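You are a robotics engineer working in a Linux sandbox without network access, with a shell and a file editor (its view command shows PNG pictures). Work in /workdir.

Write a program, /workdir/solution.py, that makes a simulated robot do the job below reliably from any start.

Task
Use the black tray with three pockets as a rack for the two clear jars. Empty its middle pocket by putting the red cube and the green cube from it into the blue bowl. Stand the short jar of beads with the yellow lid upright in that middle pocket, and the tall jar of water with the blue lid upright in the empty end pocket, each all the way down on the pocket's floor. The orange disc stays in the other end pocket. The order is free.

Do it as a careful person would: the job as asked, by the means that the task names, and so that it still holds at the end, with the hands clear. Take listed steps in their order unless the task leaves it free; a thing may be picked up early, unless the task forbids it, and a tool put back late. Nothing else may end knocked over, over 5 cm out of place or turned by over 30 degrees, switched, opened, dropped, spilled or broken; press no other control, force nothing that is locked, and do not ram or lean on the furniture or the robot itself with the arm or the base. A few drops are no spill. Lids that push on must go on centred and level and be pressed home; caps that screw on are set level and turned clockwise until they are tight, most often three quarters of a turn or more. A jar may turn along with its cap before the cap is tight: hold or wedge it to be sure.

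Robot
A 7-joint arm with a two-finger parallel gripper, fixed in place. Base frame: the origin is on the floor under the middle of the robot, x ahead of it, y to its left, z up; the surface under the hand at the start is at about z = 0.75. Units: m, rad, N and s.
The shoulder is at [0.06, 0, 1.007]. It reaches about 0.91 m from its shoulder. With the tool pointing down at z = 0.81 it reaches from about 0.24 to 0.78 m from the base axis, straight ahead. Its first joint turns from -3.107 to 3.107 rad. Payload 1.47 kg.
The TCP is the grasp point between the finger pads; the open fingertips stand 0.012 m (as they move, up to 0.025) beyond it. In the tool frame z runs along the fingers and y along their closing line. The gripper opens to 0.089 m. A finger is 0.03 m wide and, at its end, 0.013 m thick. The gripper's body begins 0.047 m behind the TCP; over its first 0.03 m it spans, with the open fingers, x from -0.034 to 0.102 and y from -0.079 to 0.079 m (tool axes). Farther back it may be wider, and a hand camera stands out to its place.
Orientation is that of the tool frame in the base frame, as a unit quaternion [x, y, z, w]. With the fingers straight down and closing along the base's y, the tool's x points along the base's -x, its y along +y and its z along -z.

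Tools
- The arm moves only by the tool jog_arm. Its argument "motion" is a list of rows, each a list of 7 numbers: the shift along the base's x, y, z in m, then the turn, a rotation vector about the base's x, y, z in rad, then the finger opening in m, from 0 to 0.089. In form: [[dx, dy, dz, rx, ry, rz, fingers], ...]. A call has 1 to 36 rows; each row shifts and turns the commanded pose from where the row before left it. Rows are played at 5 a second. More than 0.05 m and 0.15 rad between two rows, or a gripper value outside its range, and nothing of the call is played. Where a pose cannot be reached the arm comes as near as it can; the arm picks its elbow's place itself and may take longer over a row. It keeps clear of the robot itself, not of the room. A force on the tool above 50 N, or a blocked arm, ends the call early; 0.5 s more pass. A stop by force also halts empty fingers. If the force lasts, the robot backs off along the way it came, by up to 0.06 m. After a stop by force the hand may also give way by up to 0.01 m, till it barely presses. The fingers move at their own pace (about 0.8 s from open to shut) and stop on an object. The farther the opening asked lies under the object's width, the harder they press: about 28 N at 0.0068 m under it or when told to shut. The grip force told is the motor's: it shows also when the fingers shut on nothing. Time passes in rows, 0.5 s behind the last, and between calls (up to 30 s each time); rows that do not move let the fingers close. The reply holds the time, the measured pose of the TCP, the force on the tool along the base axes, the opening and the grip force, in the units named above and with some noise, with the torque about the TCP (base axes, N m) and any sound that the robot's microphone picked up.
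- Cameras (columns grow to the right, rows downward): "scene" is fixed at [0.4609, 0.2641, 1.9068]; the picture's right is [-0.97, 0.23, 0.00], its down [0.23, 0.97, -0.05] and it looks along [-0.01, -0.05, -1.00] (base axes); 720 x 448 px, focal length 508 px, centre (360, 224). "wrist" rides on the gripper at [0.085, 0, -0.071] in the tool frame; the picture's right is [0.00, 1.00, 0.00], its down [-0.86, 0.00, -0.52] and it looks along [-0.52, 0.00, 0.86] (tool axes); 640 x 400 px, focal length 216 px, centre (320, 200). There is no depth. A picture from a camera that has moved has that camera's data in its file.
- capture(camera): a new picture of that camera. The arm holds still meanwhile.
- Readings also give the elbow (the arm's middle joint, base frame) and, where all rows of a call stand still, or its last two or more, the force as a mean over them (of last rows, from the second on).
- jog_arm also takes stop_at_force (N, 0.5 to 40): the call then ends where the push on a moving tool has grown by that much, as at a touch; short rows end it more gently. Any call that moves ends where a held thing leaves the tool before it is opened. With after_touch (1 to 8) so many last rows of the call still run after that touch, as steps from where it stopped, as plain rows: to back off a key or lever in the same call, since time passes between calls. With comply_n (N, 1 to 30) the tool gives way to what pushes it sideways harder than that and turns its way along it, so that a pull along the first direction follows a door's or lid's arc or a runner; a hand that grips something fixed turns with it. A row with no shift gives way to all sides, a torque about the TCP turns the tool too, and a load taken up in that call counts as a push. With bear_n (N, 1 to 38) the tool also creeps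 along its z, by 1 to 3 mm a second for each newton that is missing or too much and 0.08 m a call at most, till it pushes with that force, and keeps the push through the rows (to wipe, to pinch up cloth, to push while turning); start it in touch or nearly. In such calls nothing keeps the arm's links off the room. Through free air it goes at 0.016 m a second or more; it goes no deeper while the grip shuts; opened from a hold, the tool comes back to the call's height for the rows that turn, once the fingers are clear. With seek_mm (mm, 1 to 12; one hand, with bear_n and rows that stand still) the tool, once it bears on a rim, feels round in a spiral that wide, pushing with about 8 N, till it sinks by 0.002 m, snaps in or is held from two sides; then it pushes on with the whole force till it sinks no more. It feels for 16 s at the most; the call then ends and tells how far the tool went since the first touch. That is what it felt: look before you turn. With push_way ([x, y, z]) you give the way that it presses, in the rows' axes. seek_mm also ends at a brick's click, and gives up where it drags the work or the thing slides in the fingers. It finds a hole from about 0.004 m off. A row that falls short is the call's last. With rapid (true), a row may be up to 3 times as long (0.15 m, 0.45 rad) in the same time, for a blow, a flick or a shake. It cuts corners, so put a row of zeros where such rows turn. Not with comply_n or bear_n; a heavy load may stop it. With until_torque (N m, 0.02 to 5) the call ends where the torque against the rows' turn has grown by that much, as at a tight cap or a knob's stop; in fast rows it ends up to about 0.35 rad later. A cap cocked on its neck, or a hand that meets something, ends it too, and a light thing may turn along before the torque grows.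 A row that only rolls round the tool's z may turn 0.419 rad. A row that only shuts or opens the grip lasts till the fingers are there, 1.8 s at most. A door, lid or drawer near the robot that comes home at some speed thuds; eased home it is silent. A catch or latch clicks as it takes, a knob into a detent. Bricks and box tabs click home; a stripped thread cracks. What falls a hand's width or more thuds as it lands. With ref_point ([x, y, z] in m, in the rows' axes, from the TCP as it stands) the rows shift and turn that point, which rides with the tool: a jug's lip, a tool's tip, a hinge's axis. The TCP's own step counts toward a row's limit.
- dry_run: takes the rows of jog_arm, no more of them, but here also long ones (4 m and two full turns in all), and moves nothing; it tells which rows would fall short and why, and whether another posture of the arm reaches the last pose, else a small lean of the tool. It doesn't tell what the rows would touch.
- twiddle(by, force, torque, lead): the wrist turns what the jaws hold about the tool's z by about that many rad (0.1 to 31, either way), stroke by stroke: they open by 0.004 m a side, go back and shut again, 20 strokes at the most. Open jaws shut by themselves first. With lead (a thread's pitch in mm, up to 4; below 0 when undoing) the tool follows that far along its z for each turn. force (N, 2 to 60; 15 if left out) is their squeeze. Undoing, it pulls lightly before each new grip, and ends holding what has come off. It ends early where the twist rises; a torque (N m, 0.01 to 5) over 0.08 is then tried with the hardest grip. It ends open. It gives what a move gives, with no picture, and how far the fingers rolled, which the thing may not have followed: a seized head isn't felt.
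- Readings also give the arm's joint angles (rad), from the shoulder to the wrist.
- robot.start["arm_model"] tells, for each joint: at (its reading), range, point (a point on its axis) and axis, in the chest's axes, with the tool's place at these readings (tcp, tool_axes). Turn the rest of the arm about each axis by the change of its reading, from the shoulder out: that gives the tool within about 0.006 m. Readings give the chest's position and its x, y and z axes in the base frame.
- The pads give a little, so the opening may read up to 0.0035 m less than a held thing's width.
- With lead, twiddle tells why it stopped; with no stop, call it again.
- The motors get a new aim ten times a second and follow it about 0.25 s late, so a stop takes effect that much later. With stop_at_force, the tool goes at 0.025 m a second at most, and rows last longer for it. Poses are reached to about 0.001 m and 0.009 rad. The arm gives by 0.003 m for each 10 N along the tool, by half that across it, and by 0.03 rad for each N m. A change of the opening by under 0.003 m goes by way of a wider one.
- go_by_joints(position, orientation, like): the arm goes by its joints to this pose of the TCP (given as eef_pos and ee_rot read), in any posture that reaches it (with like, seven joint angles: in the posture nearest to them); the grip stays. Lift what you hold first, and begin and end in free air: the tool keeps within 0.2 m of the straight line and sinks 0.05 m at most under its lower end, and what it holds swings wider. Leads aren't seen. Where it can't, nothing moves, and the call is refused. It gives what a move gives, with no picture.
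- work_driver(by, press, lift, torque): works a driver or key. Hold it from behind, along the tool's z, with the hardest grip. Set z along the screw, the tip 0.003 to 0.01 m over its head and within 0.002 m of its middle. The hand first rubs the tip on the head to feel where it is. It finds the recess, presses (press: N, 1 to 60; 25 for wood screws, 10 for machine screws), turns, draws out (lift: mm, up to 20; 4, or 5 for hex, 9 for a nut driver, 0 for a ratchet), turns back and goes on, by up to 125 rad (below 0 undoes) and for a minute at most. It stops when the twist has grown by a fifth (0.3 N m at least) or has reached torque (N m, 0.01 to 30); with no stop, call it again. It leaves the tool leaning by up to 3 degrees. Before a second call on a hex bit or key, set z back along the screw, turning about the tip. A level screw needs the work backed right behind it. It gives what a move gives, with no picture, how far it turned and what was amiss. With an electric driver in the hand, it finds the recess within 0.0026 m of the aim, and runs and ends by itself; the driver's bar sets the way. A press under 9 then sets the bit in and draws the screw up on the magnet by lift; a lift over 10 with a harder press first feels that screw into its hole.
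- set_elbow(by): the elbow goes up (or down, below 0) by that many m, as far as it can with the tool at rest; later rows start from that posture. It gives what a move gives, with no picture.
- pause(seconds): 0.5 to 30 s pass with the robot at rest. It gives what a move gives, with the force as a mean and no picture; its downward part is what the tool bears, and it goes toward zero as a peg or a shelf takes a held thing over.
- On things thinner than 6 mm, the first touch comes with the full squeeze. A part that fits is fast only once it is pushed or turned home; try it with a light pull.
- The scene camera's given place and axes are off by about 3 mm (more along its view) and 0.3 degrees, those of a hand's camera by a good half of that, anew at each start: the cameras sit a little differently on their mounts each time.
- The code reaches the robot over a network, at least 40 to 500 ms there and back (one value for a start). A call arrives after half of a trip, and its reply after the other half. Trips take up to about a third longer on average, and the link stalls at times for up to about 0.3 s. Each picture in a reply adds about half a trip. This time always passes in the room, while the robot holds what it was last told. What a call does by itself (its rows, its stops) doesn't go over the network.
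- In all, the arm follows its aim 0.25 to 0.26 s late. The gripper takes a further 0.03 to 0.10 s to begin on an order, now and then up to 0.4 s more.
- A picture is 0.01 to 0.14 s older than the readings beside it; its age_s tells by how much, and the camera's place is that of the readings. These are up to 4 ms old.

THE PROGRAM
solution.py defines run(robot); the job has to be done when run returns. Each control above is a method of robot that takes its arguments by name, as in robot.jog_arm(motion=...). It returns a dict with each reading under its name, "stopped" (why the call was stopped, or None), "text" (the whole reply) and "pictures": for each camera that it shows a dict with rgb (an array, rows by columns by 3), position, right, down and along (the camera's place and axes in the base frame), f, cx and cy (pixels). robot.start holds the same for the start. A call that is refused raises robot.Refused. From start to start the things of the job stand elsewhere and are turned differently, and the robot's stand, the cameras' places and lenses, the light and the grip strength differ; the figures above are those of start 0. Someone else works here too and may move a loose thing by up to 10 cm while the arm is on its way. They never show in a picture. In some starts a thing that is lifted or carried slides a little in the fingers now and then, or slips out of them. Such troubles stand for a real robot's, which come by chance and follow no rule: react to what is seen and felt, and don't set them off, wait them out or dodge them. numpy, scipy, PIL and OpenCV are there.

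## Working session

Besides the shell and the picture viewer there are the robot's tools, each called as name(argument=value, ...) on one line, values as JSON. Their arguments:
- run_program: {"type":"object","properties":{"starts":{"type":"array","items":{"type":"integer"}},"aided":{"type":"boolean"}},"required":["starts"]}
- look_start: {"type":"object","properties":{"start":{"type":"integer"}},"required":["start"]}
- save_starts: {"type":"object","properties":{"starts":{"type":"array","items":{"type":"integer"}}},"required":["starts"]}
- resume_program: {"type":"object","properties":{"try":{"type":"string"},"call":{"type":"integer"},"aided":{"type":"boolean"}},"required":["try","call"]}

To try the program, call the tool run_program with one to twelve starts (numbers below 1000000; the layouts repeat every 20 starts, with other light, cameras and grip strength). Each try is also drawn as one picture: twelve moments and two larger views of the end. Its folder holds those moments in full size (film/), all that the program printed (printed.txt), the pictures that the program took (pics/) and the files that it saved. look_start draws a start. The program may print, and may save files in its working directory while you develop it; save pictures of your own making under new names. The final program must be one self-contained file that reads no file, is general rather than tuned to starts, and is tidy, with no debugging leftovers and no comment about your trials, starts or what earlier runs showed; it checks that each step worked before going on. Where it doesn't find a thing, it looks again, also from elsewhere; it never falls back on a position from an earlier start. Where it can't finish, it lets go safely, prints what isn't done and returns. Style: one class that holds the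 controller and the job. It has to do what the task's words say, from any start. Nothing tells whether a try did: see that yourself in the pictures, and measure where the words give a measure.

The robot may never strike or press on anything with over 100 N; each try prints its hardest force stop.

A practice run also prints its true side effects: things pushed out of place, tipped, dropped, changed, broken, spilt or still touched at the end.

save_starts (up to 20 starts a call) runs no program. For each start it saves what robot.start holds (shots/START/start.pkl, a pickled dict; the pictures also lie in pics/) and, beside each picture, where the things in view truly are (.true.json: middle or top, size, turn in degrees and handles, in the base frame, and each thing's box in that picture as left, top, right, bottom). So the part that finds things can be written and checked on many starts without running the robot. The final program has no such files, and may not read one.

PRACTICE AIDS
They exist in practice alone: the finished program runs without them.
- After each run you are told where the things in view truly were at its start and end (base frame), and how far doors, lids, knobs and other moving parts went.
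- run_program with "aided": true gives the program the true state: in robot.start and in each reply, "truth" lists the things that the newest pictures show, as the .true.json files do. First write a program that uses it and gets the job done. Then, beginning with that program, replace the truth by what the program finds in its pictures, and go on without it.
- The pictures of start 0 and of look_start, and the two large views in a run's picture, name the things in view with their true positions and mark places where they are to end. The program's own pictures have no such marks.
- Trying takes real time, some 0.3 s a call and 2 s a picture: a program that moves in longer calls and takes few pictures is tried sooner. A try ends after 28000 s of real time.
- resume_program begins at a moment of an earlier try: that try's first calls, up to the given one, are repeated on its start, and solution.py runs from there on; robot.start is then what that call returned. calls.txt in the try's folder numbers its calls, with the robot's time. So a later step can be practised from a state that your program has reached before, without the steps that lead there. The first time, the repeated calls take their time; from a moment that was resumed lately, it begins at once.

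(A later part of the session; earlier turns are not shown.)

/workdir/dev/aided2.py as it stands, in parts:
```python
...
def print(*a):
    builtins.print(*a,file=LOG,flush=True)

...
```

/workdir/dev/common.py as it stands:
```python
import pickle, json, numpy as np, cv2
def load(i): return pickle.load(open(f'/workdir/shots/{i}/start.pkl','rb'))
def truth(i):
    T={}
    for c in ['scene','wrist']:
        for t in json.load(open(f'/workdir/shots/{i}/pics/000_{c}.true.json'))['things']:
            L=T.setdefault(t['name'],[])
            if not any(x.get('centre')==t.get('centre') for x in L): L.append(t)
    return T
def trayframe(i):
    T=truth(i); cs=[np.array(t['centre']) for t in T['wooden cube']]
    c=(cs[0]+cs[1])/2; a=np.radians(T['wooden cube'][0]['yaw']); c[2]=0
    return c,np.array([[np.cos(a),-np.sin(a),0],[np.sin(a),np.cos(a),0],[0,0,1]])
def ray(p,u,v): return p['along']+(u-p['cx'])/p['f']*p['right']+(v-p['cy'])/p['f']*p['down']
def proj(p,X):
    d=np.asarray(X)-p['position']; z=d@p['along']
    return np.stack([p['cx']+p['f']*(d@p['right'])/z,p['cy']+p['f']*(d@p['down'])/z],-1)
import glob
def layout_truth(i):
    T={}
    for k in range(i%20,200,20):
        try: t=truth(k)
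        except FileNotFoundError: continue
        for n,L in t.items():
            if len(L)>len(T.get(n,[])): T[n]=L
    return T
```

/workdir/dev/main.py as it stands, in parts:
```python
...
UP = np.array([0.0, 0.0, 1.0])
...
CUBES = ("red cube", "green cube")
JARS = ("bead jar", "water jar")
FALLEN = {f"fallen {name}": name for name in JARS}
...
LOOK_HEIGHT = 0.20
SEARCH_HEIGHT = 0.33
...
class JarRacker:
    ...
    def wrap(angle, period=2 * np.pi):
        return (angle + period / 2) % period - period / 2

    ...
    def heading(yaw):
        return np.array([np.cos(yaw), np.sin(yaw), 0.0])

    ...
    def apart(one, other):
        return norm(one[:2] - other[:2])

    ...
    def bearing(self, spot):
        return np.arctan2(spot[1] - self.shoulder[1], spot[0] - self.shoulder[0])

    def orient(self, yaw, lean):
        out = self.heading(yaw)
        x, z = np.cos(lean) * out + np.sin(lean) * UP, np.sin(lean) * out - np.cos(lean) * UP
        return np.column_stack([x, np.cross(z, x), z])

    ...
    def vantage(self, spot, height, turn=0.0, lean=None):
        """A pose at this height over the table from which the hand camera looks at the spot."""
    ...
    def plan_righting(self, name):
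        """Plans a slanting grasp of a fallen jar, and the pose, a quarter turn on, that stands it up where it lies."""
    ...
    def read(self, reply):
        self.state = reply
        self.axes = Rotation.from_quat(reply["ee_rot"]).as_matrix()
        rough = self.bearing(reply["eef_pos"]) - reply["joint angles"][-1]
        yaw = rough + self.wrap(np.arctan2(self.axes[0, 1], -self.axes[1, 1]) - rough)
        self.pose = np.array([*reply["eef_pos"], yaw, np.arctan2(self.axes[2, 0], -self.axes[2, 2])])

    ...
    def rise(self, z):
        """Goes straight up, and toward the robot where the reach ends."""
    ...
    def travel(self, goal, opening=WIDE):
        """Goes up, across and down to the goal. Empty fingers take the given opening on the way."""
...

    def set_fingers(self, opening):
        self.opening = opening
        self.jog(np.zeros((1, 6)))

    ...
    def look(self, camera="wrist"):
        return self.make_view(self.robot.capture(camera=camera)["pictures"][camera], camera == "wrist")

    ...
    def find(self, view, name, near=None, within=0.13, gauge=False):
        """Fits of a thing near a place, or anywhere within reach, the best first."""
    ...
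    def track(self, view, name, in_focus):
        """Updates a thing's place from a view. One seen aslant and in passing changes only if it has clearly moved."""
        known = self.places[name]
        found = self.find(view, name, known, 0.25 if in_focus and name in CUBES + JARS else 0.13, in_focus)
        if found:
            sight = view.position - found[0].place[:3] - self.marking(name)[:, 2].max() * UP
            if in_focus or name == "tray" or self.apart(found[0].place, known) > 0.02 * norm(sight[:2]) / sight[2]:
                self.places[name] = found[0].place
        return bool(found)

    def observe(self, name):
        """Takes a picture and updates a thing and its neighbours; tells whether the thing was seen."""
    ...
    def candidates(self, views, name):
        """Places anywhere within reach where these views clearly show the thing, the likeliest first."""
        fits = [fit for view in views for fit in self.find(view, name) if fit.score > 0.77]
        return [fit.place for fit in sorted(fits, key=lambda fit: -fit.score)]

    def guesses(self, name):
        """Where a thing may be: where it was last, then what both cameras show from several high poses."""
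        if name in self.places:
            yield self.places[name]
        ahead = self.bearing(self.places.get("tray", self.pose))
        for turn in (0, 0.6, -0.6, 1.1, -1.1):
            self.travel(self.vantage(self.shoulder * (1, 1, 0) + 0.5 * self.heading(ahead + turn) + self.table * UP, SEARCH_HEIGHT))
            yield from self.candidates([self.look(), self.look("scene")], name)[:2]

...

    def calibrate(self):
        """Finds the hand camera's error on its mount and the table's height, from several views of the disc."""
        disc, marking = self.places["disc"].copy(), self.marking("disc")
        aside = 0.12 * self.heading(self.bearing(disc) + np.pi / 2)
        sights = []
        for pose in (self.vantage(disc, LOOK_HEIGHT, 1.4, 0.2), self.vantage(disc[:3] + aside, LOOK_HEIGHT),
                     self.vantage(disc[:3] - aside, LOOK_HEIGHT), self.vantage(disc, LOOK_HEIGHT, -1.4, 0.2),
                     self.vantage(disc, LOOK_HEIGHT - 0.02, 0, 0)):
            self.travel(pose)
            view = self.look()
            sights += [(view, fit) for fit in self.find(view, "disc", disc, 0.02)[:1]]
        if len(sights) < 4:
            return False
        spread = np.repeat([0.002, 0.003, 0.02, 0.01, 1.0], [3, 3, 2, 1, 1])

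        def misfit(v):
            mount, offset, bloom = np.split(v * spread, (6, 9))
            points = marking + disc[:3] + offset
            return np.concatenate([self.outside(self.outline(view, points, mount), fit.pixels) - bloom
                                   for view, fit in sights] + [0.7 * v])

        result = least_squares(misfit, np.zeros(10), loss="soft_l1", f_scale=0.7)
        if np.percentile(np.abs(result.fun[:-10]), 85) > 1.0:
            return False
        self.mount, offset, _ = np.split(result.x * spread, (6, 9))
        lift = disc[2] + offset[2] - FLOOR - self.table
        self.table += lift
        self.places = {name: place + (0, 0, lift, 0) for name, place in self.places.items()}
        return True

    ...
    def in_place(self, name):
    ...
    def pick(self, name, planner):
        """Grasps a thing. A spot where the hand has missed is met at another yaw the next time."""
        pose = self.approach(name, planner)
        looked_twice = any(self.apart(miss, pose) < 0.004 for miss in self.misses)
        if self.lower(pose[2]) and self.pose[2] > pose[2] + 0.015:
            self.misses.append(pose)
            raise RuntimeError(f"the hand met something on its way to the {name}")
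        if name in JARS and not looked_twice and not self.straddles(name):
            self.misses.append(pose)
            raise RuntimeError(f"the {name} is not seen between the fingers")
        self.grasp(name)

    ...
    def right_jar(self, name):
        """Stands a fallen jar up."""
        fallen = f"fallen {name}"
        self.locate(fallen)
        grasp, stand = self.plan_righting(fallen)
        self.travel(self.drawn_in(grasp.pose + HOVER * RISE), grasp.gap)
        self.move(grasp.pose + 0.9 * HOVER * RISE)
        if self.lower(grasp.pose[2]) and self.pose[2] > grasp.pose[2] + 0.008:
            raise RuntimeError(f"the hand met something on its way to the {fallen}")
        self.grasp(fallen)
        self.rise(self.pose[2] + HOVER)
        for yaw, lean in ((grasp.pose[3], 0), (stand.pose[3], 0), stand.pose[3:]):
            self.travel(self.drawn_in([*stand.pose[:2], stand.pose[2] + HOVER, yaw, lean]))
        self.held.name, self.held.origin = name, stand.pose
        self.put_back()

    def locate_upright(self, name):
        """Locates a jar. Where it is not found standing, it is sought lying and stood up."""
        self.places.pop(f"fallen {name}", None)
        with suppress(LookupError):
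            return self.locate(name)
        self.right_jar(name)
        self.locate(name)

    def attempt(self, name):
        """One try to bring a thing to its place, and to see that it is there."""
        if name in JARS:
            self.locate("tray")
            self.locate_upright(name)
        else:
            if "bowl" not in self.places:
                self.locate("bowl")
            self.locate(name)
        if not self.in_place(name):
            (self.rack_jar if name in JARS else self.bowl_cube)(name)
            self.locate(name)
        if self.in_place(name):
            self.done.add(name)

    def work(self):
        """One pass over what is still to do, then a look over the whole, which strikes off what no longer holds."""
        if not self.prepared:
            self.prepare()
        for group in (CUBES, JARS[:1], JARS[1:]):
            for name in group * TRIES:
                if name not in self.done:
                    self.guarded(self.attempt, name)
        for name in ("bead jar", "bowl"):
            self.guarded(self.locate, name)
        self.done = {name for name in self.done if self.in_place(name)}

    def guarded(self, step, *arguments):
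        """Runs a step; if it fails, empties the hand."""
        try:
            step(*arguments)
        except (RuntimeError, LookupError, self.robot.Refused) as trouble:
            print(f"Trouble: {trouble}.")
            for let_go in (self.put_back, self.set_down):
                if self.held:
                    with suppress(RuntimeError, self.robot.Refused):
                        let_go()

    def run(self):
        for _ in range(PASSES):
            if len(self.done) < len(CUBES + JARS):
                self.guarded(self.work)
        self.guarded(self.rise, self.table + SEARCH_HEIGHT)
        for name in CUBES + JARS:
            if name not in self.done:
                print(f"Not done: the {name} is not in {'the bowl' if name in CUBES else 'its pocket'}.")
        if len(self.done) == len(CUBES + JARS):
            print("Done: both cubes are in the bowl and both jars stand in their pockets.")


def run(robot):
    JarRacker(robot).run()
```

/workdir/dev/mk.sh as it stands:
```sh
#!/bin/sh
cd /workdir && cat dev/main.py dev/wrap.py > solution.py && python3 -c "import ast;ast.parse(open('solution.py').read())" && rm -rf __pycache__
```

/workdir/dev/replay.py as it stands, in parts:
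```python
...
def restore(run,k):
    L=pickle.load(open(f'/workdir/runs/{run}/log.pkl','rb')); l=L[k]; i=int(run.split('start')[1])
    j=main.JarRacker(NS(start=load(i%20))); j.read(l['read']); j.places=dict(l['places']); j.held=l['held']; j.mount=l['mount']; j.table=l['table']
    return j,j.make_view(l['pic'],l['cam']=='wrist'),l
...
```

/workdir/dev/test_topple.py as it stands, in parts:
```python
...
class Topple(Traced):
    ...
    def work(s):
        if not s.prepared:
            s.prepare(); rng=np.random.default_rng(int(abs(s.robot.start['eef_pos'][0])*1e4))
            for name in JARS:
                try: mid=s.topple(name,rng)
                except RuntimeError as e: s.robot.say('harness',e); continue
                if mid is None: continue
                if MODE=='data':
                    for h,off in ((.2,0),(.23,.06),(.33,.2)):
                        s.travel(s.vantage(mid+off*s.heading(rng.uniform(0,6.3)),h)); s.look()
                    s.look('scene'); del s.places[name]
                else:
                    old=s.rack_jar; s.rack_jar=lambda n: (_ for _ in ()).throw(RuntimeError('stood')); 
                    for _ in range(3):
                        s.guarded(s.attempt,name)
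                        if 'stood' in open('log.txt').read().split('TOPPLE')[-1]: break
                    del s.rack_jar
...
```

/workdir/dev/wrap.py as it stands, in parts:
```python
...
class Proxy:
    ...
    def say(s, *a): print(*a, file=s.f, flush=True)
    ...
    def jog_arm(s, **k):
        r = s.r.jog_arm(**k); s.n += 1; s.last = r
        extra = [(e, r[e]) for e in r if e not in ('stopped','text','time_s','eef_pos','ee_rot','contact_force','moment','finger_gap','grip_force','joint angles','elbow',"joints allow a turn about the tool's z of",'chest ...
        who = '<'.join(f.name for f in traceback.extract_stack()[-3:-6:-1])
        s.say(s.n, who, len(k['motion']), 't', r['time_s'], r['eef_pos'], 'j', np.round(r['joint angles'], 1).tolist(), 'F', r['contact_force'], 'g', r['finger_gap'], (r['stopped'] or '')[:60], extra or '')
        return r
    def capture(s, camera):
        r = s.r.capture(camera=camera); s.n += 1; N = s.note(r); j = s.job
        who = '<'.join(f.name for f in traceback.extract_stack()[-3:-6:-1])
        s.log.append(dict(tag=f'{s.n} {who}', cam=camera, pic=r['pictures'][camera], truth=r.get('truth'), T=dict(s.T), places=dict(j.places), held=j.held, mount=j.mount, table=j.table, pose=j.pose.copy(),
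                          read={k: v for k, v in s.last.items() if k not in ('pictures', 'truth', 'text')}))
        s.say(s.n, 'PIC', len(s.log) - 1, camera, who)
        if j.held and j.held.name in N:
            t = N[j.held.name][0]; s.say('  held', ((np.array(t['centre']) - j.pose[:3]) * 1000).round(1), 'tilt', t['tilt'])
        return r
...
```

View /workdir/runs/016_start100/film.png

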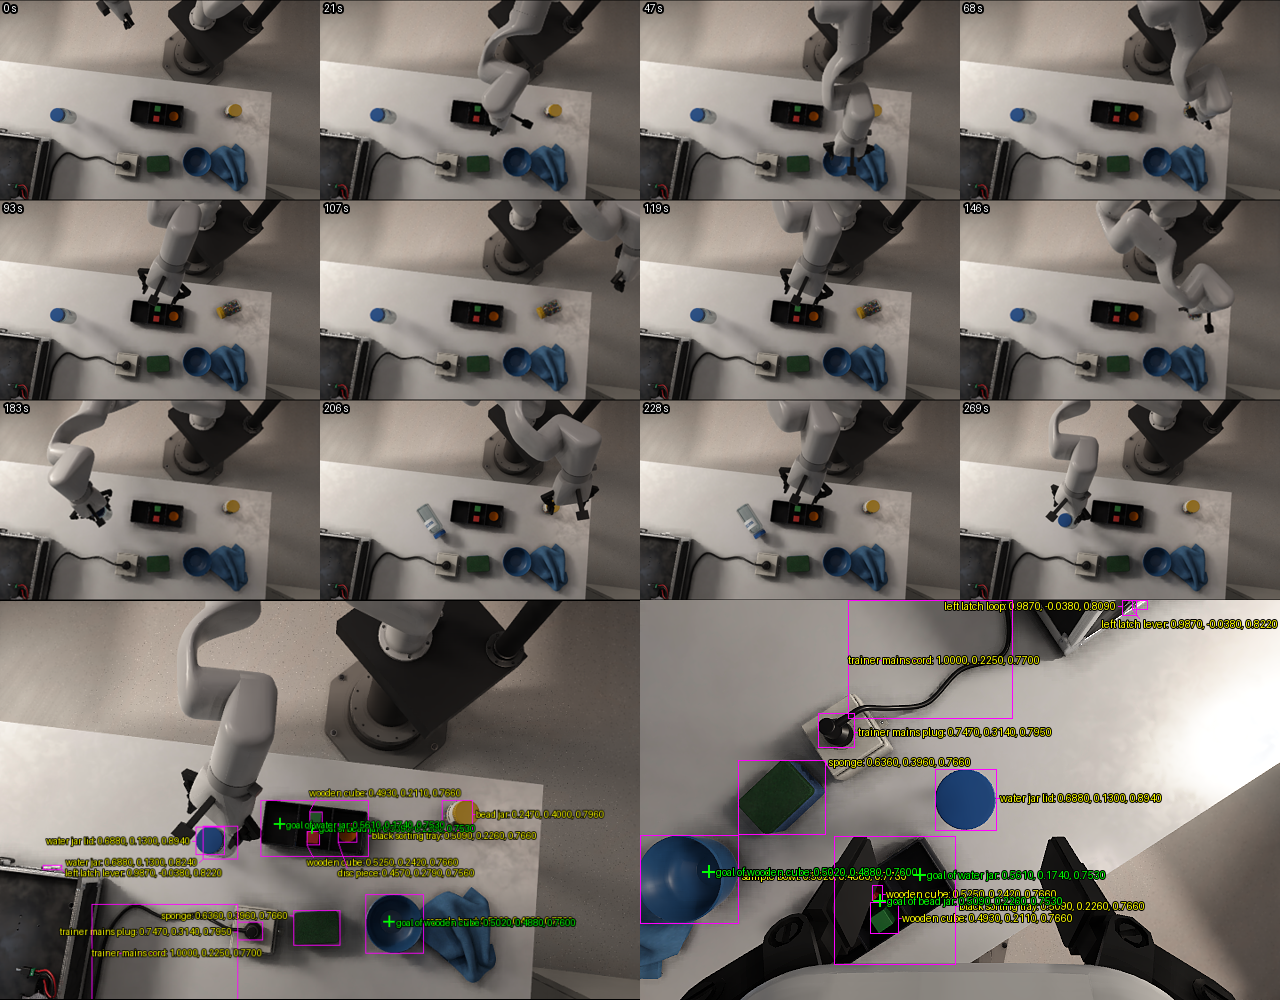

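```bash
cd /workdir && tail -12 runs/016_start102/log.txt | cut -c1-300; echo; grep -n "out of reach\|TOPPLE\|harness" runs/016_start107/log.txt | cut -c1-400; sed -n '/TOPPLE water/,$p' runs/016_start100/log.txt | cut -c1-200 | grep -v '^   see ' | tail -36
```

```text
30 PIC 11 wrist observe<approach<pick
   see! bead jar [ 0.4978 -0.1729  0.7509  0.    ] 0.85 err [0.8 0.1]
   plan {'score': 0.003, 'room': 0.1809, 'pose': [0.4978, -0.1729, 0.8139, -0.3762, 0.0], 'gap': 0.089}
31 move<travel<approach 1 t 61.8 [0.4991, -0.1729, 0.8697] j [-0.8, 0.1, 0.4, 2.2, -0.1, 0.8, 0.1] F [-0.4, 0.4, 0.1] g 0.0886  
32 shift<lower<pick 2 t 64.9 [0.5, -0.1731, 0.8151] j [-0.7, 0.3, 0.4, 2.2, -0.1, 0.7, 0.1] F [1.0, -0.2, -0.8] g 0.0886  
33 PIC 12 wrist straddles<pick<topple
34 set_fingers<grasp<pick 1 t 67.5 [0.5001, -0.1733, 0.8154] j [-0.7, 0.3, 0.4, 2.2, -0.1, 0.7, 0.1] F [0.5, 0.1, 0.5] g 0.0599  
35 shift<rise<topple 4 t 69.7 [0.5011, -0.1748, 0.8773] j [-0.8, 0.1, 0.4, 2.2, -0.1, 0.9, 0.1] F [0.5, -0.3, 2.5] g 0.0081  
harness the bead jar slipped out
36 shift<rise<travel 4 t 71.1 [0.5024, -0.1738, 0.8965] j [-0.7, 0.1, 0.4, 2.1, -0.0, 0.9, 0.0] F [1.1, 1.2, 2.1] g 0.0 stopped in row 3: the held thing left the tool; the commande 
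harness the arm was stopped: stopped in row 3: the held thing left the tool; the commanded pose is now the measured one
END set() 7.208327455

47:TOPPLE bead jar [0.223 0.363 0.8   1.651 1.3  ]
74:56 move<travel<guesses 23 t 98.8 [0.2459, 0.2575, 1.0801] j [-0.6, -0.9, 0.6, 2.3, -2.2, -1.4, 2.1] F [-0.2, 0.4, -1.3] g 0.0889  [('out of reach, approached as far as the arm can', "row 14 (row 14: the arm would meet the robot's body; short by 0.034 m and 0.087 rad)")]
75:TROUBLE a pose was out of reach
91:70 move<travel<guesses 23 t 117.6 [0.2466, 0.2568, 1.0824] j [-0.6, -0.9, 0.6, 2.3, -2.2, -1.4, 2.1] F [-0.1, -0.4, 0.2] g 0.0889  [('out of reach, approached as far as the arm can', "row 14 (row 14: the arm would meet the robot's body; short by 0.034 m and 0.087 rad)")]
92:TROUBLE a pose was out of reach
108:84 move<travel<guesses 23 t 135.9 [0.2463, 0.2567, 1.08] j [-0.6, -0.9, 0.6, 2.3, -2.2, -1.4, 2.1] F [0.6, 0.3, 0.0] g 0.0889  [('out of reach, approached as far as the arm can', "row 14 (row 14: the arm would meet the robot's body; short by 0.034 m and 0.087 rad)")]
109:TROUBLE a pose was out of reach
110:85 move<travel<locate 21 t 140.4 [0.6804, -0.094, 1.0802] j [-3.1, -1.0, 1.6, 0.5, -1.7, -1.5, 2.8] F [0.2, 0.6, 0.5] g 0.0889  [('out of reach, approached as far as the arm can', 'row 18 (row 18: joint 1 at its end (1 is at the shoulder); short by 0.021 m and 0.035 rad)')]
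111:harness a pose was out of reach
126 move<travel<guesses 16 t 228.0 [0.4746, 0.2074, 1.0817] j [-1.0, 1.3, 2.2, 2.2, -1.4, 1.6, 0.9] F [0.0, -0.5, -0.7] g 0.0885  
127 PIC 44 wrist guesses<locate<right_jar
128 PIC 45 scene guesses<locate<right_jar
129 move<travel<locate 6 t 230.8 [0.6533, 0.1936, 1.0806] j [-0.8, 1.2, 2.0, 1.7, -1.5, 1.5, 0.7] F [-0.4, -0.2, 0.1] g 0.0885  
130 move<travel<locate 5 t 232.5 [0.653, 0.1914, 0.9519] j [-0.9, 1.4, 1.8, 1.9, -1.7, 1.3, 0.8] F [-0.9, -0.1, -0.3] g 0.0885  
131 PIC 46 wrist observe<locate<right_jar
   see! fallen water jar [0.6899 0.198  0.7515 4.6374] 0.89 err [0.9 0. ]
   plan {'score': -inf, 'room': -inf}
   plan {'score': 0.0033, 'room': 0.0691, 'pose': [0.6848, 0.1302, 0.8715, -1.2941, -0.7208], 'gap': 0.089}
   plan {'score': 0.0031, 'room': 0.0082, 'pose': [0.6881, 0.1746, 0.7825, 1.4958, -0.5], 'gap': 0.089}
   plan {'score': 0.0019, 'room': 0.0691, 'pose': [0.6848, 0.1302, 0.8715, 0.2059, 1.0708], 'gap': 0.089}
132 move<travel<right_jar 18 t 237.4 [0.6592, 0.1638, 0.9529] j [-0.1, 1.2, 1.4, 0.9, -1.5, 2.1, -0.8] F [-0.3, -0.2, 0.4] g 0.0885  
133 move<travel<right_jar 4 t 238.8 [0.6785, 0.1737, 0.8404] j [-0.0, 1.3, 1.3, 0.9, -1.6, 1.9, -0.7] F [-0.8, 0.5, 0.1] g 0.0885  
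134 move<right_jar<locate_upright 1 t 239.6 [0.688, 0.1739, 0.8368] j [0.0, 1.3, 1.3, 0.8, -1.6, 1.9, -0.8] F [0.0, -0.2, -0.8] g 0.0885  
135 shift<lower<right_jar 2 t 242.4 [0.6908, 0.174, 0.7821] j [0.0, 1.4, 1.3, 0.8, -1.6, 1.9, -0.7] F [0.2, -0.1, -0.5] g 0.0885  
136 set_fingers<grasp<right_jar 1 t 244.2 [0.6906, 0.1745, 0.7818] j [0.0, 1.4, 1.3, 0.8, -1.6, 1.9, -0.7] F [0.3, -0.2, 0.3] g 0.0612  
137 move<rise<right_jar 4 t 245.6 [0.6789, 0.1705, 0.844] j [-0.1, 1.3, 1.4, 0.9, -1.6, 2.0, -0.7] F [1.6, 0.2, -4.3] g 0.0612  
138 shift<rise<travel 3 t 246.9 [0.6775, 0.1701, 0.9001] j [-0.0, 1.3, 1.4, 0.8, -1.6, 2.0, -0.8] F [0.9, 0.3, -4.0] g 0.0612  
139 move<rise<travel 2 t 247.9 [0.6693, 0.1681, 0.9303] j [-0.0, 1.2, 1.4, 0.8, -1.5, 2.1, -0.8] F [0.3, -0.6, -3.9] g 0.0612  
140 move<travel<right_jar 6 t 249.8 [0.6858, 0.1315, 0.9313] j [-0.5, 1.3, 1.7, 1.2, -1.4, 1.8, -0.8] F [-0.1, -0.8, -3.9] g 0.0612  
141 move<travel<right_jar 15 t 253.5 [0.6838, 0.1302, 0.9323] j [-0.5, 1.3, 1.6, 1.2, -1.3, 1.7, 0.5] F [-0.4, 1.0, -3.2] g 0.0612  
142 move<travel<right_jar 13 t 256.9 [0.6855, 0.13, 0.9313] j [-1.1, 1.5, 1.6, 2.2, -2.4, 0.9, 1.2] F [-0.1, -0.4, -3.2] g 0.0612  
143 shift<rise<put_back 2 t 257.9 [0.6852, 0.1291, 0.9609] j [-1.1, 1.5, 1.6, 2.2, -2.4, 0.9, 1.2] F [-0.2, 0.9, -3.7] g 0.0612  
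144 move<travel<put_back 1 t 258.8 [0.6845, 0.1301, 0.961] j [-1.1, 1.5, 1.6, 2.2, -2.4, 0.9, 1.2] F [0.0, -0.2, -4.5] g 0.0612  
145 move<travel<put_back 2 t 259.8 [0.6833, 0.13, 0.9311] j [-1.1, 1.5, 1.6, 2.2, -2.5, 0.9, 1.2] F [-0.7, -0.6, -4.2] g 0.0612  
146 move<put_back<right_jar 2 t 261.1 [0.6864, 0.1315, 0.912] j [-1.1, 1.5, 1.5, 2.2, -2.5, 0.9, 1.2] F [0.0, 0.1, -3.5] g 0.0612  
147 shift<lower<set_down 3 t 263.8 [0.6866, 0.1309, 0.8709] j [-1.1, 1.6, 1.5, 2.1, -2.6, 0.9, 1.2] F [-0.6, -0.3, -2.8] g 0.0612 stopped in row 3: the force on the tool changed by as much a 
148 set_fingers<release<set_down 1 t 264.8 [0.6865, 0.131, 0.8711] j [-1.1, 1.6, 1.5, 2.1, -2.6, 0.9, 1.2] F [0.6, 0.0, 0.6] g 0.0689  
149 shift<rise<release 3 t 266.1 [0.6875, 0.1311, 0.9408] j [-1.1, 1.5, 1.6, 2.2, -2.4, 0.9, 1.2] F [-0.5, -0.4, 0.2] g 0.0689  
150 shift<rise<travel 2 t 267.1 [0.688, 0.1307, 0.983] j [-1.1, 1.4, 1.7, 2.1, -2.3, 1.0, 1.1] F [0.2, -0.2, -0.2] g 0.0689  
151 move<travel<locate 7 t 269.1 [0.6504, 0.127, 0.9824] j [-1.0, 1.3, 1.8, 2.0, -1.6, 1.3, 0.8] F [-1.0, 0.2, -0.5] g 0.0886  
  MOVED water jar [0.004 0.001 0.043] to [0.688, 0.13, 0.824] tilt 0 tcp [0.65  0.127 0.982] held None
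152 PIC 47 wrist observe<locate<locate_upright
   see! water jar [0.6882 0.1305 0.7515 0.    ] 0.98 err [0.2 0.5]
TROUBLE stood
END set() 15.744808366
```

```bash
cd /workdir && python3 - <<'EOF'
import re
p='dev/main.py'; s=open(p).read()
a=s.index('    def guesses(self, name):'); b=s.index('    def calibrate(self):')
s=s[:a]+'''    def guesses(self, forms):
        """Where a thing may be in each form: where it was last, then what both cameras show from high poses."""
        last = [self.places.pop(form) for form in forms if form in self.places]
        yield from product(forms, last[:1])
        ahead = self.bearing(self.places.get("tray", self.pose))
        for turn in (0, 0.5, 1.0, 0.25, -0.5, -1.0):
            self.travel(self.vantage(self.out_at(ahead + turn), SEARCH_HEIGHT))
            views = [self.look(), self.look("scene")]
            yield from [(form, place) for form in forms for place in self.candidates(views, form)[:2]]

    def locate(self, name):
        """Measures a thing from straight above, searching for it if need be; gives the form that it was found in."""
        tried = []
        for form, guess in self.guesses([name] + [form for form, jar in FALLEN.items() if jar == name]):
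            if sum(form == other and self.apart(guess, spot) < 0.04 for other, spot in tried) > 1:
                continue
            tried.append((form, guess))
            self.places[form] = guess
            for _ in range(3):
                expected = self.places[form]
                self.travel(self.vantage(expected, LOOK_HEIGHT + 0.03 * (name == "water jar")))
                if not self.observe(form):
                    break
                if self.apart(self.places[form], expected) < 0.04:
                    return form
            del self.places[form]
        raise RuntimeError(f"the {name} was not found")

'''+s[b:]
s=s.replace('''    def orient(self, yaw, lean):''','''    def out_at(self, bearing):
        """A spot on the table in easy reach, at about this bearing."""
        return self.shoulder * (1, 1, 0) + 0.5 * self.heading(np.clip(bearing, -1.4, 1.4)) + self.table * UP

    def orient(self, yaw, lean):''')
s=s.replace('''0.25 if in_focus and name in CUBES + JARS else 0.13, in_focus)''','''0.25 if in_focus and name in (*CUBES, *JARS, *FALLEN) else 0.13, in_focus)''')
s=s.replace('''    def set_fingers(self, opening):''','''    def ease_posture(self):
        """Takes the arm, high over the table, back to a posture with its elbow up and its wrist untwisted."""
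        self.rise(self.table + SEARCH_HEIGHT)
        spot = self.out_at(self.bearing(self.pose)) + SEARCH_HEIGHT * UP
        ahead = float(self.bearing(spot))
        orientation = Rotation.from_matrix(self.orient(ahead, 0)).as_quat()
        self.read(self.robot.go_by_joints(position=spot.tolist(), orientation=orientation.tolist(),
                                          like=[ahead, 0, 0, 1.7, 0, 1.4, 0]))

    def set_fingers(self, opening):''')
s=s.replace('''        fallen = f"fallen {name}"
        self.locate(fallen)
        grasp, stand = self.plan_righting(fallen)''','''        grasp, stand = self.plan_righting(name)''')
s=s.replace('''on its way to the {fallen}")
        self.grasp(fallen)''','''on its way to the {name}")
        self.grasp(name)''')
s=s.replace("self.held.name, self.held.origin = name, stand.pose","self.held.name, self.held.origin = FALLEN[name], stand.pose")
a=s.index('    def locate_upright(self, name):'); b=s.index('    def work(self):')
s=s[:a]+'''    def attempt(self, name):
        """One try to bring a thing to its place, and to see that it is there."""
        if name in JARS:
            self.locate("tray")
        elif "bowl" not in self.places:
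            self.locate("bowl")
        form = self.locate(name)
        if form in FALLEN:
            self.right_jar(form)
            form = self.locate(name)
        if form == name and not self.in_place(name):
            (self.rack_jar if name in JARS else self.bowl_cube)(name)
            self.locate(name)
        if self.in_place(name):
            self.done.add(name)

'''+s[b:]
a=s.index('    def guarded(self, step'); b=s.index('    def run(self):')
s=s[:a]+'''    def guarded(self, step, *arguments):
        """Runs a step; if it fails, empties the hand and takes the arm up."""
        failures = (RuntimeError, self.robot.Refused)
        try:
            step(*arguments)
        except failures as trouble:
            print(f"Trouble: {trouble}.")
            for let_go in (self.put_back, self.set_down):
                with suppress(*failures):
                    if self.held:
                        let_go()
            for _ in range(2):
                with suppress(*failures):
                    return self.ease_posture()

'''+s[b:]
open(p,'w').write(s)
p='dev/wrap.py'; s=open(p).read()
s=s.replace("    def capture(s, camera):","""    def go_by_joints(s, **k):
        r = s.r.go_by_joints(**k); s.n += 1; s.last = r
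        s.say(s.n, 'JOINTS', 't', r['time_s'], r['eef_pos'], 'j', np.round(r['joint angles'], 1).tolist(), 'F', r['contact_force'], r['stopped'])
        return r
    def capture(s, camera):""")
s=s.replace("'F', r['contact_force'], 'g'","'e', r['elbow'][2], 'F', r['contact_force'], 'g'")
open(p,'w').write(s)
EOF
grep -n "LookupError" dev/main.py; cat dev/replay.py; cat dev/f2.py | head -40; python3 - <<'EOF'
import glob,pickle,numpy as np,sys
sys.path.insert(0,'/workdir/dev')
for d in sorted(glob.glob('/workdir/runs/014_*')):
    L=pickle.load(open(d+'/log.pkl','rb'))
    E=np.array([l['read']['elbow'] for l in L]); J=np.array([l['read']['joint angles'] for l in L])
    print(d[-7:],E[:,2].min().round(2),np.abs(J[:,2]).max().round(1),J[:,5].min().round(2),np.abs(J[:,0]).max().round(1))
EOF
```

```text
from common import *
import main
from types import SimpleNamespace as NS
def restore(run,k):
    L=pickle.load(open(f'/workdir/runs/{run}/log.pkl','rb')); l=L[k]; i=int(run.split('start')[1])
    j=main.JarRacker(NS(start=load(i%20))); j.read(l['read']); j.places=dict(l['places']); j.held=l['held']; j.mount=l['mount']; j.table=l['table']
    return j,j.make_view(l['pic'],l['cam']=='wrist'),l
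def draw(j,v,l,name,fit):
    im=l['pic']['rgb'][...,::-1].copy(); im[v.free==0,1]=np.minimum(im[v.free==0,1].astype(int)+40,255)
    im=cv2.resize(im,None,fx=2,fy=2,interpolation=cv2.INTER_CUBIC)
    cv2.polylines(im,[(j.outline(v,j.to_base(fit.place,j.marking(name)))*2+.5).astype(np.int32)],True,(255,0,255),1)
    for p in getattr(fit,'pixels',[]): cv2.circle(im,tuple((p*2+.5).astype(int)),2,(0,255,255),-1)
    return im
from f1 import *
for run,k,tr in cases():
    j,v,l=restore(run,k)
    F=j.find(v,name); G=j.find(v,'water jar'); 
    H=j.find(v,'water jar',tr*(1,1,1,0),0.25,True)
    print(run[4:],k,l['cam'][0],[f"e{j.apart(f.place,tr)*1000:.0f} {j.wrap(f.place[3]-tr[3]):.2f} s{f.score:.2f}" for f in F],'standing:',[f"e{j.apart(f.place,tr)*1000:.0f} s{f.score:.2f}" for f in G],[f"e{j.apart(f.place,tr)*1000:.0f} z{f.place[2]:.3f} s{f.score:.2f}" for f in H])
start80 1.15 0.5 0.26 0.9
start81 1.14 2.4 0.27 1.5
start82 1.1 2.4 -0.13 1.9
start83 1.15 0.6 0.25 0.8
start84 1.1 0.7 -0.14 1.6
start85 1.15 0.6 0.27 1.0
start86 1.15 1.1 0.26 1.6
start87 1.15 0.9 0.3 0.9
start88 1.12 0.8 0.26 1.3
start89 1.16 1.2 0.26 0.7
start90 1.15 1.1 0.27 1.0
start91 1.16 0.9 0.28 1.6
```

```bash
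cd /workdir/dev && cat > f4.py <<'EOF'
from replay import *
import glob,sys
from multiprocessing import Pool
def one(run):
    L=pickle.load(open(f'/workdir/runs/{run}/log.pkl','rb')); out=[]
    for k,l in enumerate(L):
        if l['held']: continue
        j,v,l=restore(run,k)
        for name in main.FALLEN:
            T=l['T'].get(main.FALLEN[name])
            if T and T[0]['tilt']>45: continue
            for f in j.find(v,name): out.append(f"{run} {k} {l['tag']} {name} {f.place.round(3)} s{f.score:.2f} true {T and T[0]['centre']}")
    return len(L),out
runs=[d.split('/')[-1] for d in sorted(glob.glob('/workdir/runs/014_*')+glob.glob('/workdir/runs/010_*')) if not d.endswith('82')]
with Pool(4) as p:
    R=p.map(one,runs)
print(sum(r[0] for r in R))
for r in R:
    for o in r[1]: print(o)
EOF
nproc; OMP_NUM_THREADS=1 timeout 550 python3 f4.py; grep -n "j \[[^]]*, -0\.[0-9], [-0-9.]*\] " ../runs/014_start84/log.txt | cut -c1-150
```

```text
2
769
010_start63 6 16 calibrate<calibrate<prepare fallen bead jar [0.174 0.448 0.75  5.897] s0.73 true [0.29, 0.408, 0.796]
010_start63 14 46 observe<locate<attempt fallen bead jar [0.238 0.467 0.751 5.479] s0.85 true [0.29, 0.408, 0.796]
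010_start63 27 108 observe<locate<attempt fallen bead jar [0.238 0.459 0.751 5.541] s0.68 true [0.29, 0.408, 0.796]
010_start67 6 16 calibrate<calibrate<prepare fallen bead jar [0.05  0.426 0.75  6.006] s0.84 true [0.176, 0.392, 0.796]
010_start73 14 45 observe<locate<attempt fallen bead jar [0.229 0.505 0.751 5.595] s0.61 true [0.29, 0.459, 0.796]
014_start83 3 9 calibrate<calibrate<prepare fallen bead jar [0.243 0.436 0.75  5.68 ] s0.74 true [0.29, 0.408, 0.796]
014_start83 6 16 calibrate<calibrate<prepare fallen bead jar [0.177 0.449 0.75  5.904] s0.76 true [0.29, 0.408, 0.796]
014_start83 14 45 observe<locate<attempt fallen bead jar [0.238 0.466 0.751 5.421] s0.80 true [0.29, 0.408, 0.796]
014_start85 0 3 observe<locate<prepare fallen bead jar [0.181 0.405 0.75  5.668] s0.80 true [0.24, 0.366, 0.796]
014_start85 14 46 observe<locate<attempt fallen bead jar [0.183 0.406 0.751 5.633] s0.71 true [0.24, 0.366, 0.796]
51:34 move<travel<face_bowl 19 t 79.0 [0.5594, 0.6302, 0.8496] j [0.9, 1.0, 0.0, 1.4, 0.1, -0.1, -0.1] F [0.2, -0.6, 0.5] g 0.025  
83:52 move<travel<face_bowl 21 t 113.3 [0.5599, 0.6314, 0.851] j [1.0, 1.0, 0.0, 1.4, 0.5, -0.1, -0.5] F [0.2, -0.5, 0.3] g 0.0249  
87:54 move<travel<bowl_cube 2 t 115.5 [0.5886, 0.6484, 0.847] j [1.0, 1.1, -0.1, 1.2, 0.5, -0.0, -0.5] F [0.3, -0.3, 0.0] g 0.0249  
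88:55 shift<lower<bowl_cube 3 t 118.3 [0.5878, 0.6473, 0.8111] j [0.9, 1.2, -0.0, 1.1, 0.5, -0.1, -0.5] F [0.4, 0.2, 0.5] g 0.0249 stopped in row 3: t
89:56 set_fingers<release<bowl_cube 1 t 119.6 [0.5878, 0.6473, 0.8109] j [0.9, 1.2, -0.0, 1.1, 0.5, -0.1, -0.5] F [0.2, -0.1, -0.3] g 0.034  
```

```bash
cd /workdir && sed -i "s/except RuntimeError as e: s.robot.say('harness',e); continue/except RuntimeError as e: s.robot.say('harness',e); s.guarded(s.ease_posture); mid=0/" dev/test_topple.py && cat dev/main.py dev/wrap.py dev/test_topple.py > solution.py && python3 -c "import ast;ast.parse(open('solution.py').read())"
```

```text
(no output)
```

run_program(starts=[101,102,107,105,110], aided=true)

```text
start 101: the program ran to its end; ended at 221 s after 121 calls; force stops 0; side effects: none; picture: runs/017_start101/film.png
truly, at the start (base frame, m): wooden cube middle [0.312, 0.383, 0.766], turned -45.0 degrees; sample bowl middle [0.472, 0.685, 0.773], turned 140.0 degrees; wooden cube middle [0.281, 0.352, 0.766], turned -45.0 degrees; bead jar middle [0.122, 0.443, 0.796], turned 105.0 degrees; sorting tray middle compartment top [0.297, 0.368, 0.753], turned -45.0 degrees; water jar middle [0.617, 0.096, 0.824], turned 117.0 degrees; sorting tray right compartment top [0.349, 0.315, 0.753], turned -45.0 degrees; bead jar lid middle [0.122, 0.443, 0.839], turned 105.0 degrees; disc piece middle [0.245, 0.42, 0.756], turned -45.0 degrees; black sorting tray middle [0.297, 0.368, 0.766], turned -45.0 degrees
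truly, at the end (base frame, m): wooden cube middle [0.312, 0.383, 0.766], turned -45.0 degrees; sample bowl middle [0.472, 0.685, 0.773], turned 140.0 degrees; wooden cube middle [0.281, 0.352, 0.766], turned -45.0 degrees; bead jar middle [0.122, 0.443, 0.796], turned 104.0 degrees; sorting tray middle compartment top [0.297, 0.368, 0.753], turned -45.0 degrees; water jar middle [0.47, 0.259, 0.824], turned 103.0 degrees; sorting tray right compartment top [0.349, 0.315, 0.753], turned -45.0 degrees; water jar lid middle [0.47, 0.259, 0.894], turned 103.0 degrees; trainer mains plug middle [0.534, 0.456, 0.795], turned -45.0 degrees; black sorting tray middle [0.297, 0.368, 0.766], turned -45.0 degrees; sponge middle [0.424, 0.538, 0.766]; left latch lever middle [0.775, 0.103, 0.822], turned to -0.0 degrees (shut 0.0, open 110.0); disc piece middle [0.245, 0.42, 0.756], turned -45.0 degrees; trainer mains cord middle [0.788, 0.366, 0.77]
truly, parts that move: left latch lever turns from 0 (shut) to 110 (open) degrees: -0 at the start, -0 to -0 on the way, -0 at the end; ribbon cable turns from -70 (shut) to 70 (open) degrees: 0 at the start, 0 to 0 on the way, 0 at the end; ribbon cable turns from -70 (shut) to 70 (open) degrees: -0 at the start, -0 to -0 on the way, -0 at the end; left latch loop turns from 0 (shut) to 170 (open) degrees: 0 at the start, 0 to 0 on the way, 0 at the end; carrying handle turns from 0 (shut) to 90 (open) degrees: -0 at the start, -0 to -0 on the way, -0 at the end; top right parts cabinet drawer slides from 0 (shut) to 125 (open) mm: 0 at the start, 0 to 0 on the way, 0 at the end; middle right parts cabinet drawer slides from 0 (shut) to 125 (open) mm: 0 at the start, 0 to 0 on the way, 0 at the end; top middle parts cabinet drawer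 slides from 0 (shut) to 125 (open) mm: 0 at the start, 0 to 0 on the way, 0 at the end
Trouble: stood.

start 102: the program ran to its end; ended at 417 s after 224 calls; force stops 0; side effects: none; picture: runs/017_start102/film.png
truly, at the start (base frame, m): wooden cube middle [0.277, -0.489, 0.766], turned -135.0 degrees; sample bowl middle [0.61, -0.663, 0.773], turned 11.0 degrees; wooden cube middle [0.246, -0.458, 0.766], turned -135.0 degrees; bead jar middle [0.497, -0.173, 0.796], turned -175.0 degrees; sorting tray middle compartment top [0.262, -0.474, 0.753], turned -135.0 degrees; water jar middle [0.052, -0.713, 0.824], turned 121.0 degrees; sorting tray right compartment top [0.209, -0.526, 0.753], turned -135.0 degrees; disc piece middle [0.314, -0.422, 0.756], turned -135.0 degrees; black sorting tray middle [0.262, -0.474, 0.766], turned -135.0 degrees; bead jar lid middle [0.497, -0.173, 0.839], turned -175.0 degrees; sponge middle [0.431, -0.601, 0.766]; trainer mains plug middle [0.349, -0.711, 0.795], turned -135.0 degrees
truly, at the end (base frame, m): wooden cube middle [0.277, -0.489, 0.766], turned -135.0 degrees; sample bowl middle [0.61, -0.663, 0.773], turned 11.0 degrees; wooden cube middle [0.246, -0.458, 0.766], turned -135.0 degrees; bead jar middle [0.48, -0.195, 0.796], turned 171.0 degrees; sorting tray middle compartment top [0.262, -0.474, 0.753], turned -135.0 degrees; water jar middle [0.103, -0.562, 0.824], turned 69.0 degrees; sorting tray right compartment top [0.209, -0.526, 0.753], turned -135.0 degrees; water jar lid middle [0.103, -0.562, 0.894], turned 69.0 degrees; black sorting tray middle [0.262, -0.474, 0.766], turned -135.0 degrees; disc piece middle [0.314, -0.422, 0.756], turned -135.0 degrees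; trainer mains plug middle [0.349, -0.711, 0.795], turned -135.0 degrees; sponge middle [0.431, -0.601, 0.766]
truly, parts that move: left latch lever turns from 0 (shut) to 110 (open) degrees: -0 at the start, -0 to -0 on the way, -0 at the end; left latch loop turns from 0 (shut) to 170 (open) degrees: 0 at the start, 0 to 0 on the way, 0 at the end; top right parts cabinet drawer slides from 0 (shut) to 125 (open) mm: 0 at the start, 0 to 0 on the way, 0 at the end; middle right parts cabinet drawer slides from 0 (shut) to 125 (open) mm: 0 at the start, 0 to 0 on the way, 0 at the end; middle middle parts cabinet drawer slides from 0 (shut) to 125 (open) mm: 0 at the start, 0 to 0 on the way, 0 at the end; bottom right parts cabinet drawer slides from 0 (shut) to 125 (open) mm: 0 at the start, 0 to 0 on the way, 0 at the end; ribbon cable turns from -70 (shut) to 70 (open) degrees: 0 at the start, 0 to 0 on the way, 0 at the end; carrying handle turns from 0 (shut) to 90 (open) degrees: -0 at the start, -0 to -0 on the way, -0 at the end
Trouble: the bead jar was not found.
Trouble: the bead jar was not found.
Trouble: stood.
Trouble: the fallen water jar slipped out.
Trouble: stood.

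start 107: the program ran to its end; ended at 161 s after 93 calls; force stops 0; side effects: none; picture: runs/017_start107/film.png
truly, at the start (base frame, m): wooden cube middle [0.489, 0.207, 0.766], turned -45.0 degrees; sample bowl middle [0.554, 0.552, 0.773], turned 133.0 degrees; wooden cube middle [0.458, 0.176, 0.766], turned -45.0 degrees; bead jar middle [0.176, 0.393, 0.796], turned -40.0 degrees; sorting tray middle compartment top [0.474, 0.191, 0.753], turned -45.0 degrees; water jar middle [0.757, -0.132, 0.824], turned 126.0 degrees; sorting tray right compartment top [0.526, 0.139, 0.753], turned -45.0 degrees; water jar lid middle [0.757, -0.132, 0.894], turned 126.0 degrees
truly, at the end (base frame, m): wooden cube middle [0.489, 0.207, 0.766], turned -45.0 degrees; sample bowl middle [0.554, 0.552, 0.773], turned 133.0 degrees; wooden cube middle [0.458, 0.176, 0.766], turned -45.0 degrees; bead jar middle [0.212, 0.363, 0.796], turned -23.0 degrees; sorting tray middle compartment top [0.474, 0.191, 0.753], turned -45.0 degrees; water jar middle [0.679, -0.063, 0.826], turned 51.0 degrees; sorting tray right compartment top [0.526, 0.139, 0.753], turned -45.0 degrees; water jar lid middle [0.671, -0.034, 0.89], turned 51.0 degrees; black sorting tray middle [0.474, 0.191, 0.766], turned -45.0 degrees; disc piece middle [0.422, 0.244, 0.756], turned -45.0 degrees; trainer mains plug middle [0.711, 0.279, 0.795], turned -45.0 degrees
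truly, parts that move: left latch lever turns from 0 (shut) to 110 (open) degrees: -0 at the start, -0 to -0 on the way, -0 at the end; carrying handle turns from 0 (shut) to 90 (open) degrees: -0 at the start, -0 to -0 on the way, -0 at the end; left latch loop turns from 0 (shut) to 170 (open) degrees: 0 at the start, 0 to 0 on the way, 0 at the end; top right parts cabinet drawer slides from 0 (shut) to 125 (open) mm: 0 at the start, 0 to 0 on the way, 0 at the end; middle right parts cabinet drawer slides from 0 (shut) to 125 (open) mm: 0 at the start, 0 to 0 on the way, 0 at the end; ribbon cable turns from -70 (shut) to 70 (open) degrees: 0 at the start, 0 to 0 on the way, 0 at the end
Trouble: stood.
Trouble: stood.

start 105: the program ran to its end; ended at 215 s after 117 calls; force stops 0; side effects: none; picture: runs/017_start105/film.png
truly, at the start (base frame, m): wooden cube middle [0.489, 0.277, 0.766], turned -45.0 degrees; sample bowl middle [0.523, 0.605, 0.773], turned -151.0 degrees; wooden cube middle [0.458, 0.246, 0.766], turned -45.0 degrees; bead jar middle [0.24, 0.366, 0.796], turned 175.0 degrees; sorting tray middle compartment top [0.474, 0.262, 0.753], turned -45.0 degrees; water jar middle [0.676, -0.083, 0.824], turned -97.0 degrees; sorting tray right compartment top [0.526, 0.209, 0.753], turned -45.0 degrees; water jar lid middle [0.676, -0.083, 0.894], turned -97.0 degrees
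truly, at the end (base frame, m): wooden cube middle [0.489, 0.277, 0.766], turned -45.0 degrees; sample bowl middle [0.523, 0.605, 0.773], turned -151.0 degrees; wooden cube middle [0.458, 0.246, 0.766], turned -45.0 degrees; bead jar middle [0.283, 0.349, 0.796], turned 168.0 degrees; sorting tray middle compartment top [0.474, 0.262, 0.753], turned -45.0 degrees; water jar middle [0.614, 0.096, 0.824], turned 105.0 degrees; sorting tray right compartment top [0.526, 0.209, 0.753], turned -45.0 degrees; water jar lid middle [0.614, 0.096, 0.894], turned 105.0 degrees; black sorting tray middle [0.474, 0.262, 0.766], turned -45.0 degrees; trainer mains plug middle [0.711, 0.349, 0.795], turned -45.0 degrees; disc piece middle [0.422, 0.314, 0.756], turned -45.0 degrees; bead jar lid middle [0.283, 0.349, 0.839], turned 168.0 degrees
truly, parts that move: left latch lever turns from 0 (shut) to 110 (open) degrees: -0 at the start, -0 to -0 on the way, -0 at the end; left latch loop turns from 0 (shut) to 170 (open) degrees: 0 at the start, 0 to 0 on the way, 0 at the end; spray bottle trigger turns from 0 (shut) to 20 (open) degrees: -0 at the start, -0 to -0 on the way, -0 at the end; top right parts cabinet drawer slides from 0 (shut) to 125 (open) mm: 0 at the start, 0 to 0 on the way, 0 at the end; carrying handle turns from 0 (shut) to 90 (open) degrees: -0 at the start, -0 to -0 on the way, -0 at the end
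Trouble: stood.
Trouble: stood.

start 110: the program ran to its end; ended at 290 s after 186 calls; force stops 0; side effects: none; picture: runs/017_start110/film.png
truly, at the start (base frame, m): wooden cube middle [0.489, 0.277, 0.766], turned -45.0 degrees; sample bowl middle [0.352, 0.64, 0.774], turned -127.0 degrees; wooden cube middle [0.458, 0.246, 0.766], turned -45.0 degrees; bead jar middle [0.132, 0.561, 0.796], turned 138.0 degrees; sorting tray middle compartment top [0.474, 0.262, 0.753], turned -45.0 degrees; water jar middle [0.607, 0.013, 0.824], turned 120.0 degrees; sorting tray right compartment top [0.525, 0.209, 0.753], turned -45.0 degrees; disc piece middle [0.422, 0.314, 0.756], turned -45.0 degrees; bead jar lid middle [0.132, 0.561, 0.839], turned 138.0 degrees; black sorting tray middle [0.474, 0.262, 0.766], turned -45.0 degrees; cleaning cloth middle [0.37, 0.637, 0.763]; sponge middle [0.601, 0.432, 0.766]; trainer mains plug middle [0.711, 0.35, 0.795], turned -45.0 degrees
truly, at the end (base frame, m): wooden cube middle [0.489, 0.277, 0.766], turned -45.0 degrees; sample bowl middle [0.352, 0.64, 0.774], turned -127.0 degrees; wooden cube middle [0.458, 0.246, 0.766], turned -45.0 degrees; bead jar middle [0.231, 0.479, 0.796], turned 115.0 degrees; sorting tray middle compartment top [0.474, 0.262, 0.753], turned -45.0 degrees; water jar middle [0.606, 0.023, 0.824], turned -78.0 degrees; sorting tray right compartment top [0.525, 0.209, 0.753], turned -45.0 degrees; water jar lid middle [0.606, 0.023, 0.894], turned -78.0 degrees; black sorting tray middle [0.474, 0.262, 0.766], turned -45.0 degrees
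Trouble: stood.
Trouble: stood.
```

```bash
cd /workdir; sed -n '/TOPPLE water/,$p' runs/017_start107/log.txt | cut -c1-210 | head -40; echo; sed -n '/harness/,$p' runs/017_start102/log.txt | grep -v "move<\|shift<" | cut -c1-170 | head -90
```

```text
TOPPLE water jar [ 0.679 -0.04   0.873 -1.408  0.687]
81 move<travel<topple 14 t 139.3 [0.6783, -0.0395, 0.9309] j [0.5, 0.6, -0.8, 1.4, 0.3, 1.2, 1.2] e 1.2203 F [1.1, 0.5, -2.7] g 0.06  
82 move<topple<work 7 t 141.4 [0.6791, -0.0405, 0.9251] j [0.9, 0.8, -1.0, 1.6, -0.0, 1.0, 1.5] e 1.192 F [-0.1, 0.0, -3.5] g 0.06  
83 shift<lower<topple 3 t 144.2 [0.6791, -0.0394, 0.8717] j [0.9, 0.9, -1.0, 1.6, -0.0, 0.9, 1.5] e 1.1756 F [0.8, 0.4, -3.8] g 0.06  
84 set_fingers<topple<work 1 t 145.4 [0.68, -0.0402, 0.8716] j [0.9, 0.9, -1.0, 1.6, -0.0, 0.9, 1.5] e 1.1735 F [0.6, 0.7, -0.5] g 0.0889  
85 shift<rise<topple 3 t 146.6 [0.6791, -0.0412, 0.9417] j [0.9, 0.8, -1.0, 1.6, -0.1, 1.0, 1.5] e 1.1972 F [-0.3, -0.5, 0.4] g 0.0889  
ATTEMPT water jar
86 shift<rise<travel 1 t 147.4 [0.6789, -0.0405, 0.9517] j [0.9, 0.8, -1.0, 1.6, -0.1, 1.0, 1.5] e 1.1996 F [0.3, 0.7, 0.3] g 0.0889  
87 move<travel<locate 21 t 152.2 [0.4436, 0.1757, 0.9514] j [3.1, 0.5, -2.6, 2.7, 0.7, 0.4, -0.5] e 1.2843 F [-0.6, -0.7, 0.8] g 0.0889  
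  MOVED water jar [-0.078  0.069  0.002] to [0.679, -0.063, 0.826] tilt 25 tcp [0.444 0.176 0.951] held None
88 PIC 20 wrist observe<locate<attempt
   see! tray [ 0.474   0.1912  0.7514 -0.786 ] 0.98 err [0.  0.2]
89 shift<rise<travel 1 t 153.5 [0.4432, 0.1755, 0.9815] j [3.0, 0.6, -2.5, 2.7, 0.7, 0.5, -0.5] e 1.2701 F [-0.5, 0.4, 0.9] g 0.0889  
90 move<travel<locate 10 t 156.3 [0.6442, -0.0387, 0.9797] j [2.0, -0.1, -2.1, 2.1, -0.3, 0.4, 0.2] e 1.2943 F [0.6, -0.1, -0.2] g 0.0889  
91 PIC 21 wrist observe<locate<attempt
   see! water jar [ 0.673  -0.0366  0.7514  0.    ] 0.74 err [-6.  26.4]
TROUBLE stood
92 shift<rise<ease_posture 4 t 158.1 [0.6441, -0.0388, 1.0822] j [1.9, 0.1, -2.0, 2.0, 0.1, 0.7, -0.1] e 1.3002 F [0.7, -0.7, -0.1] g 0.0889  
93 JOINTS t 161.1 [0.5586, -0.0333, 1.0812] j [-0.1, 0.1, -0.0, 1.6, -0.0, 1.4, 0.0] F [0.1, -0.2, 0.0] None
END set() 11.370508464
```

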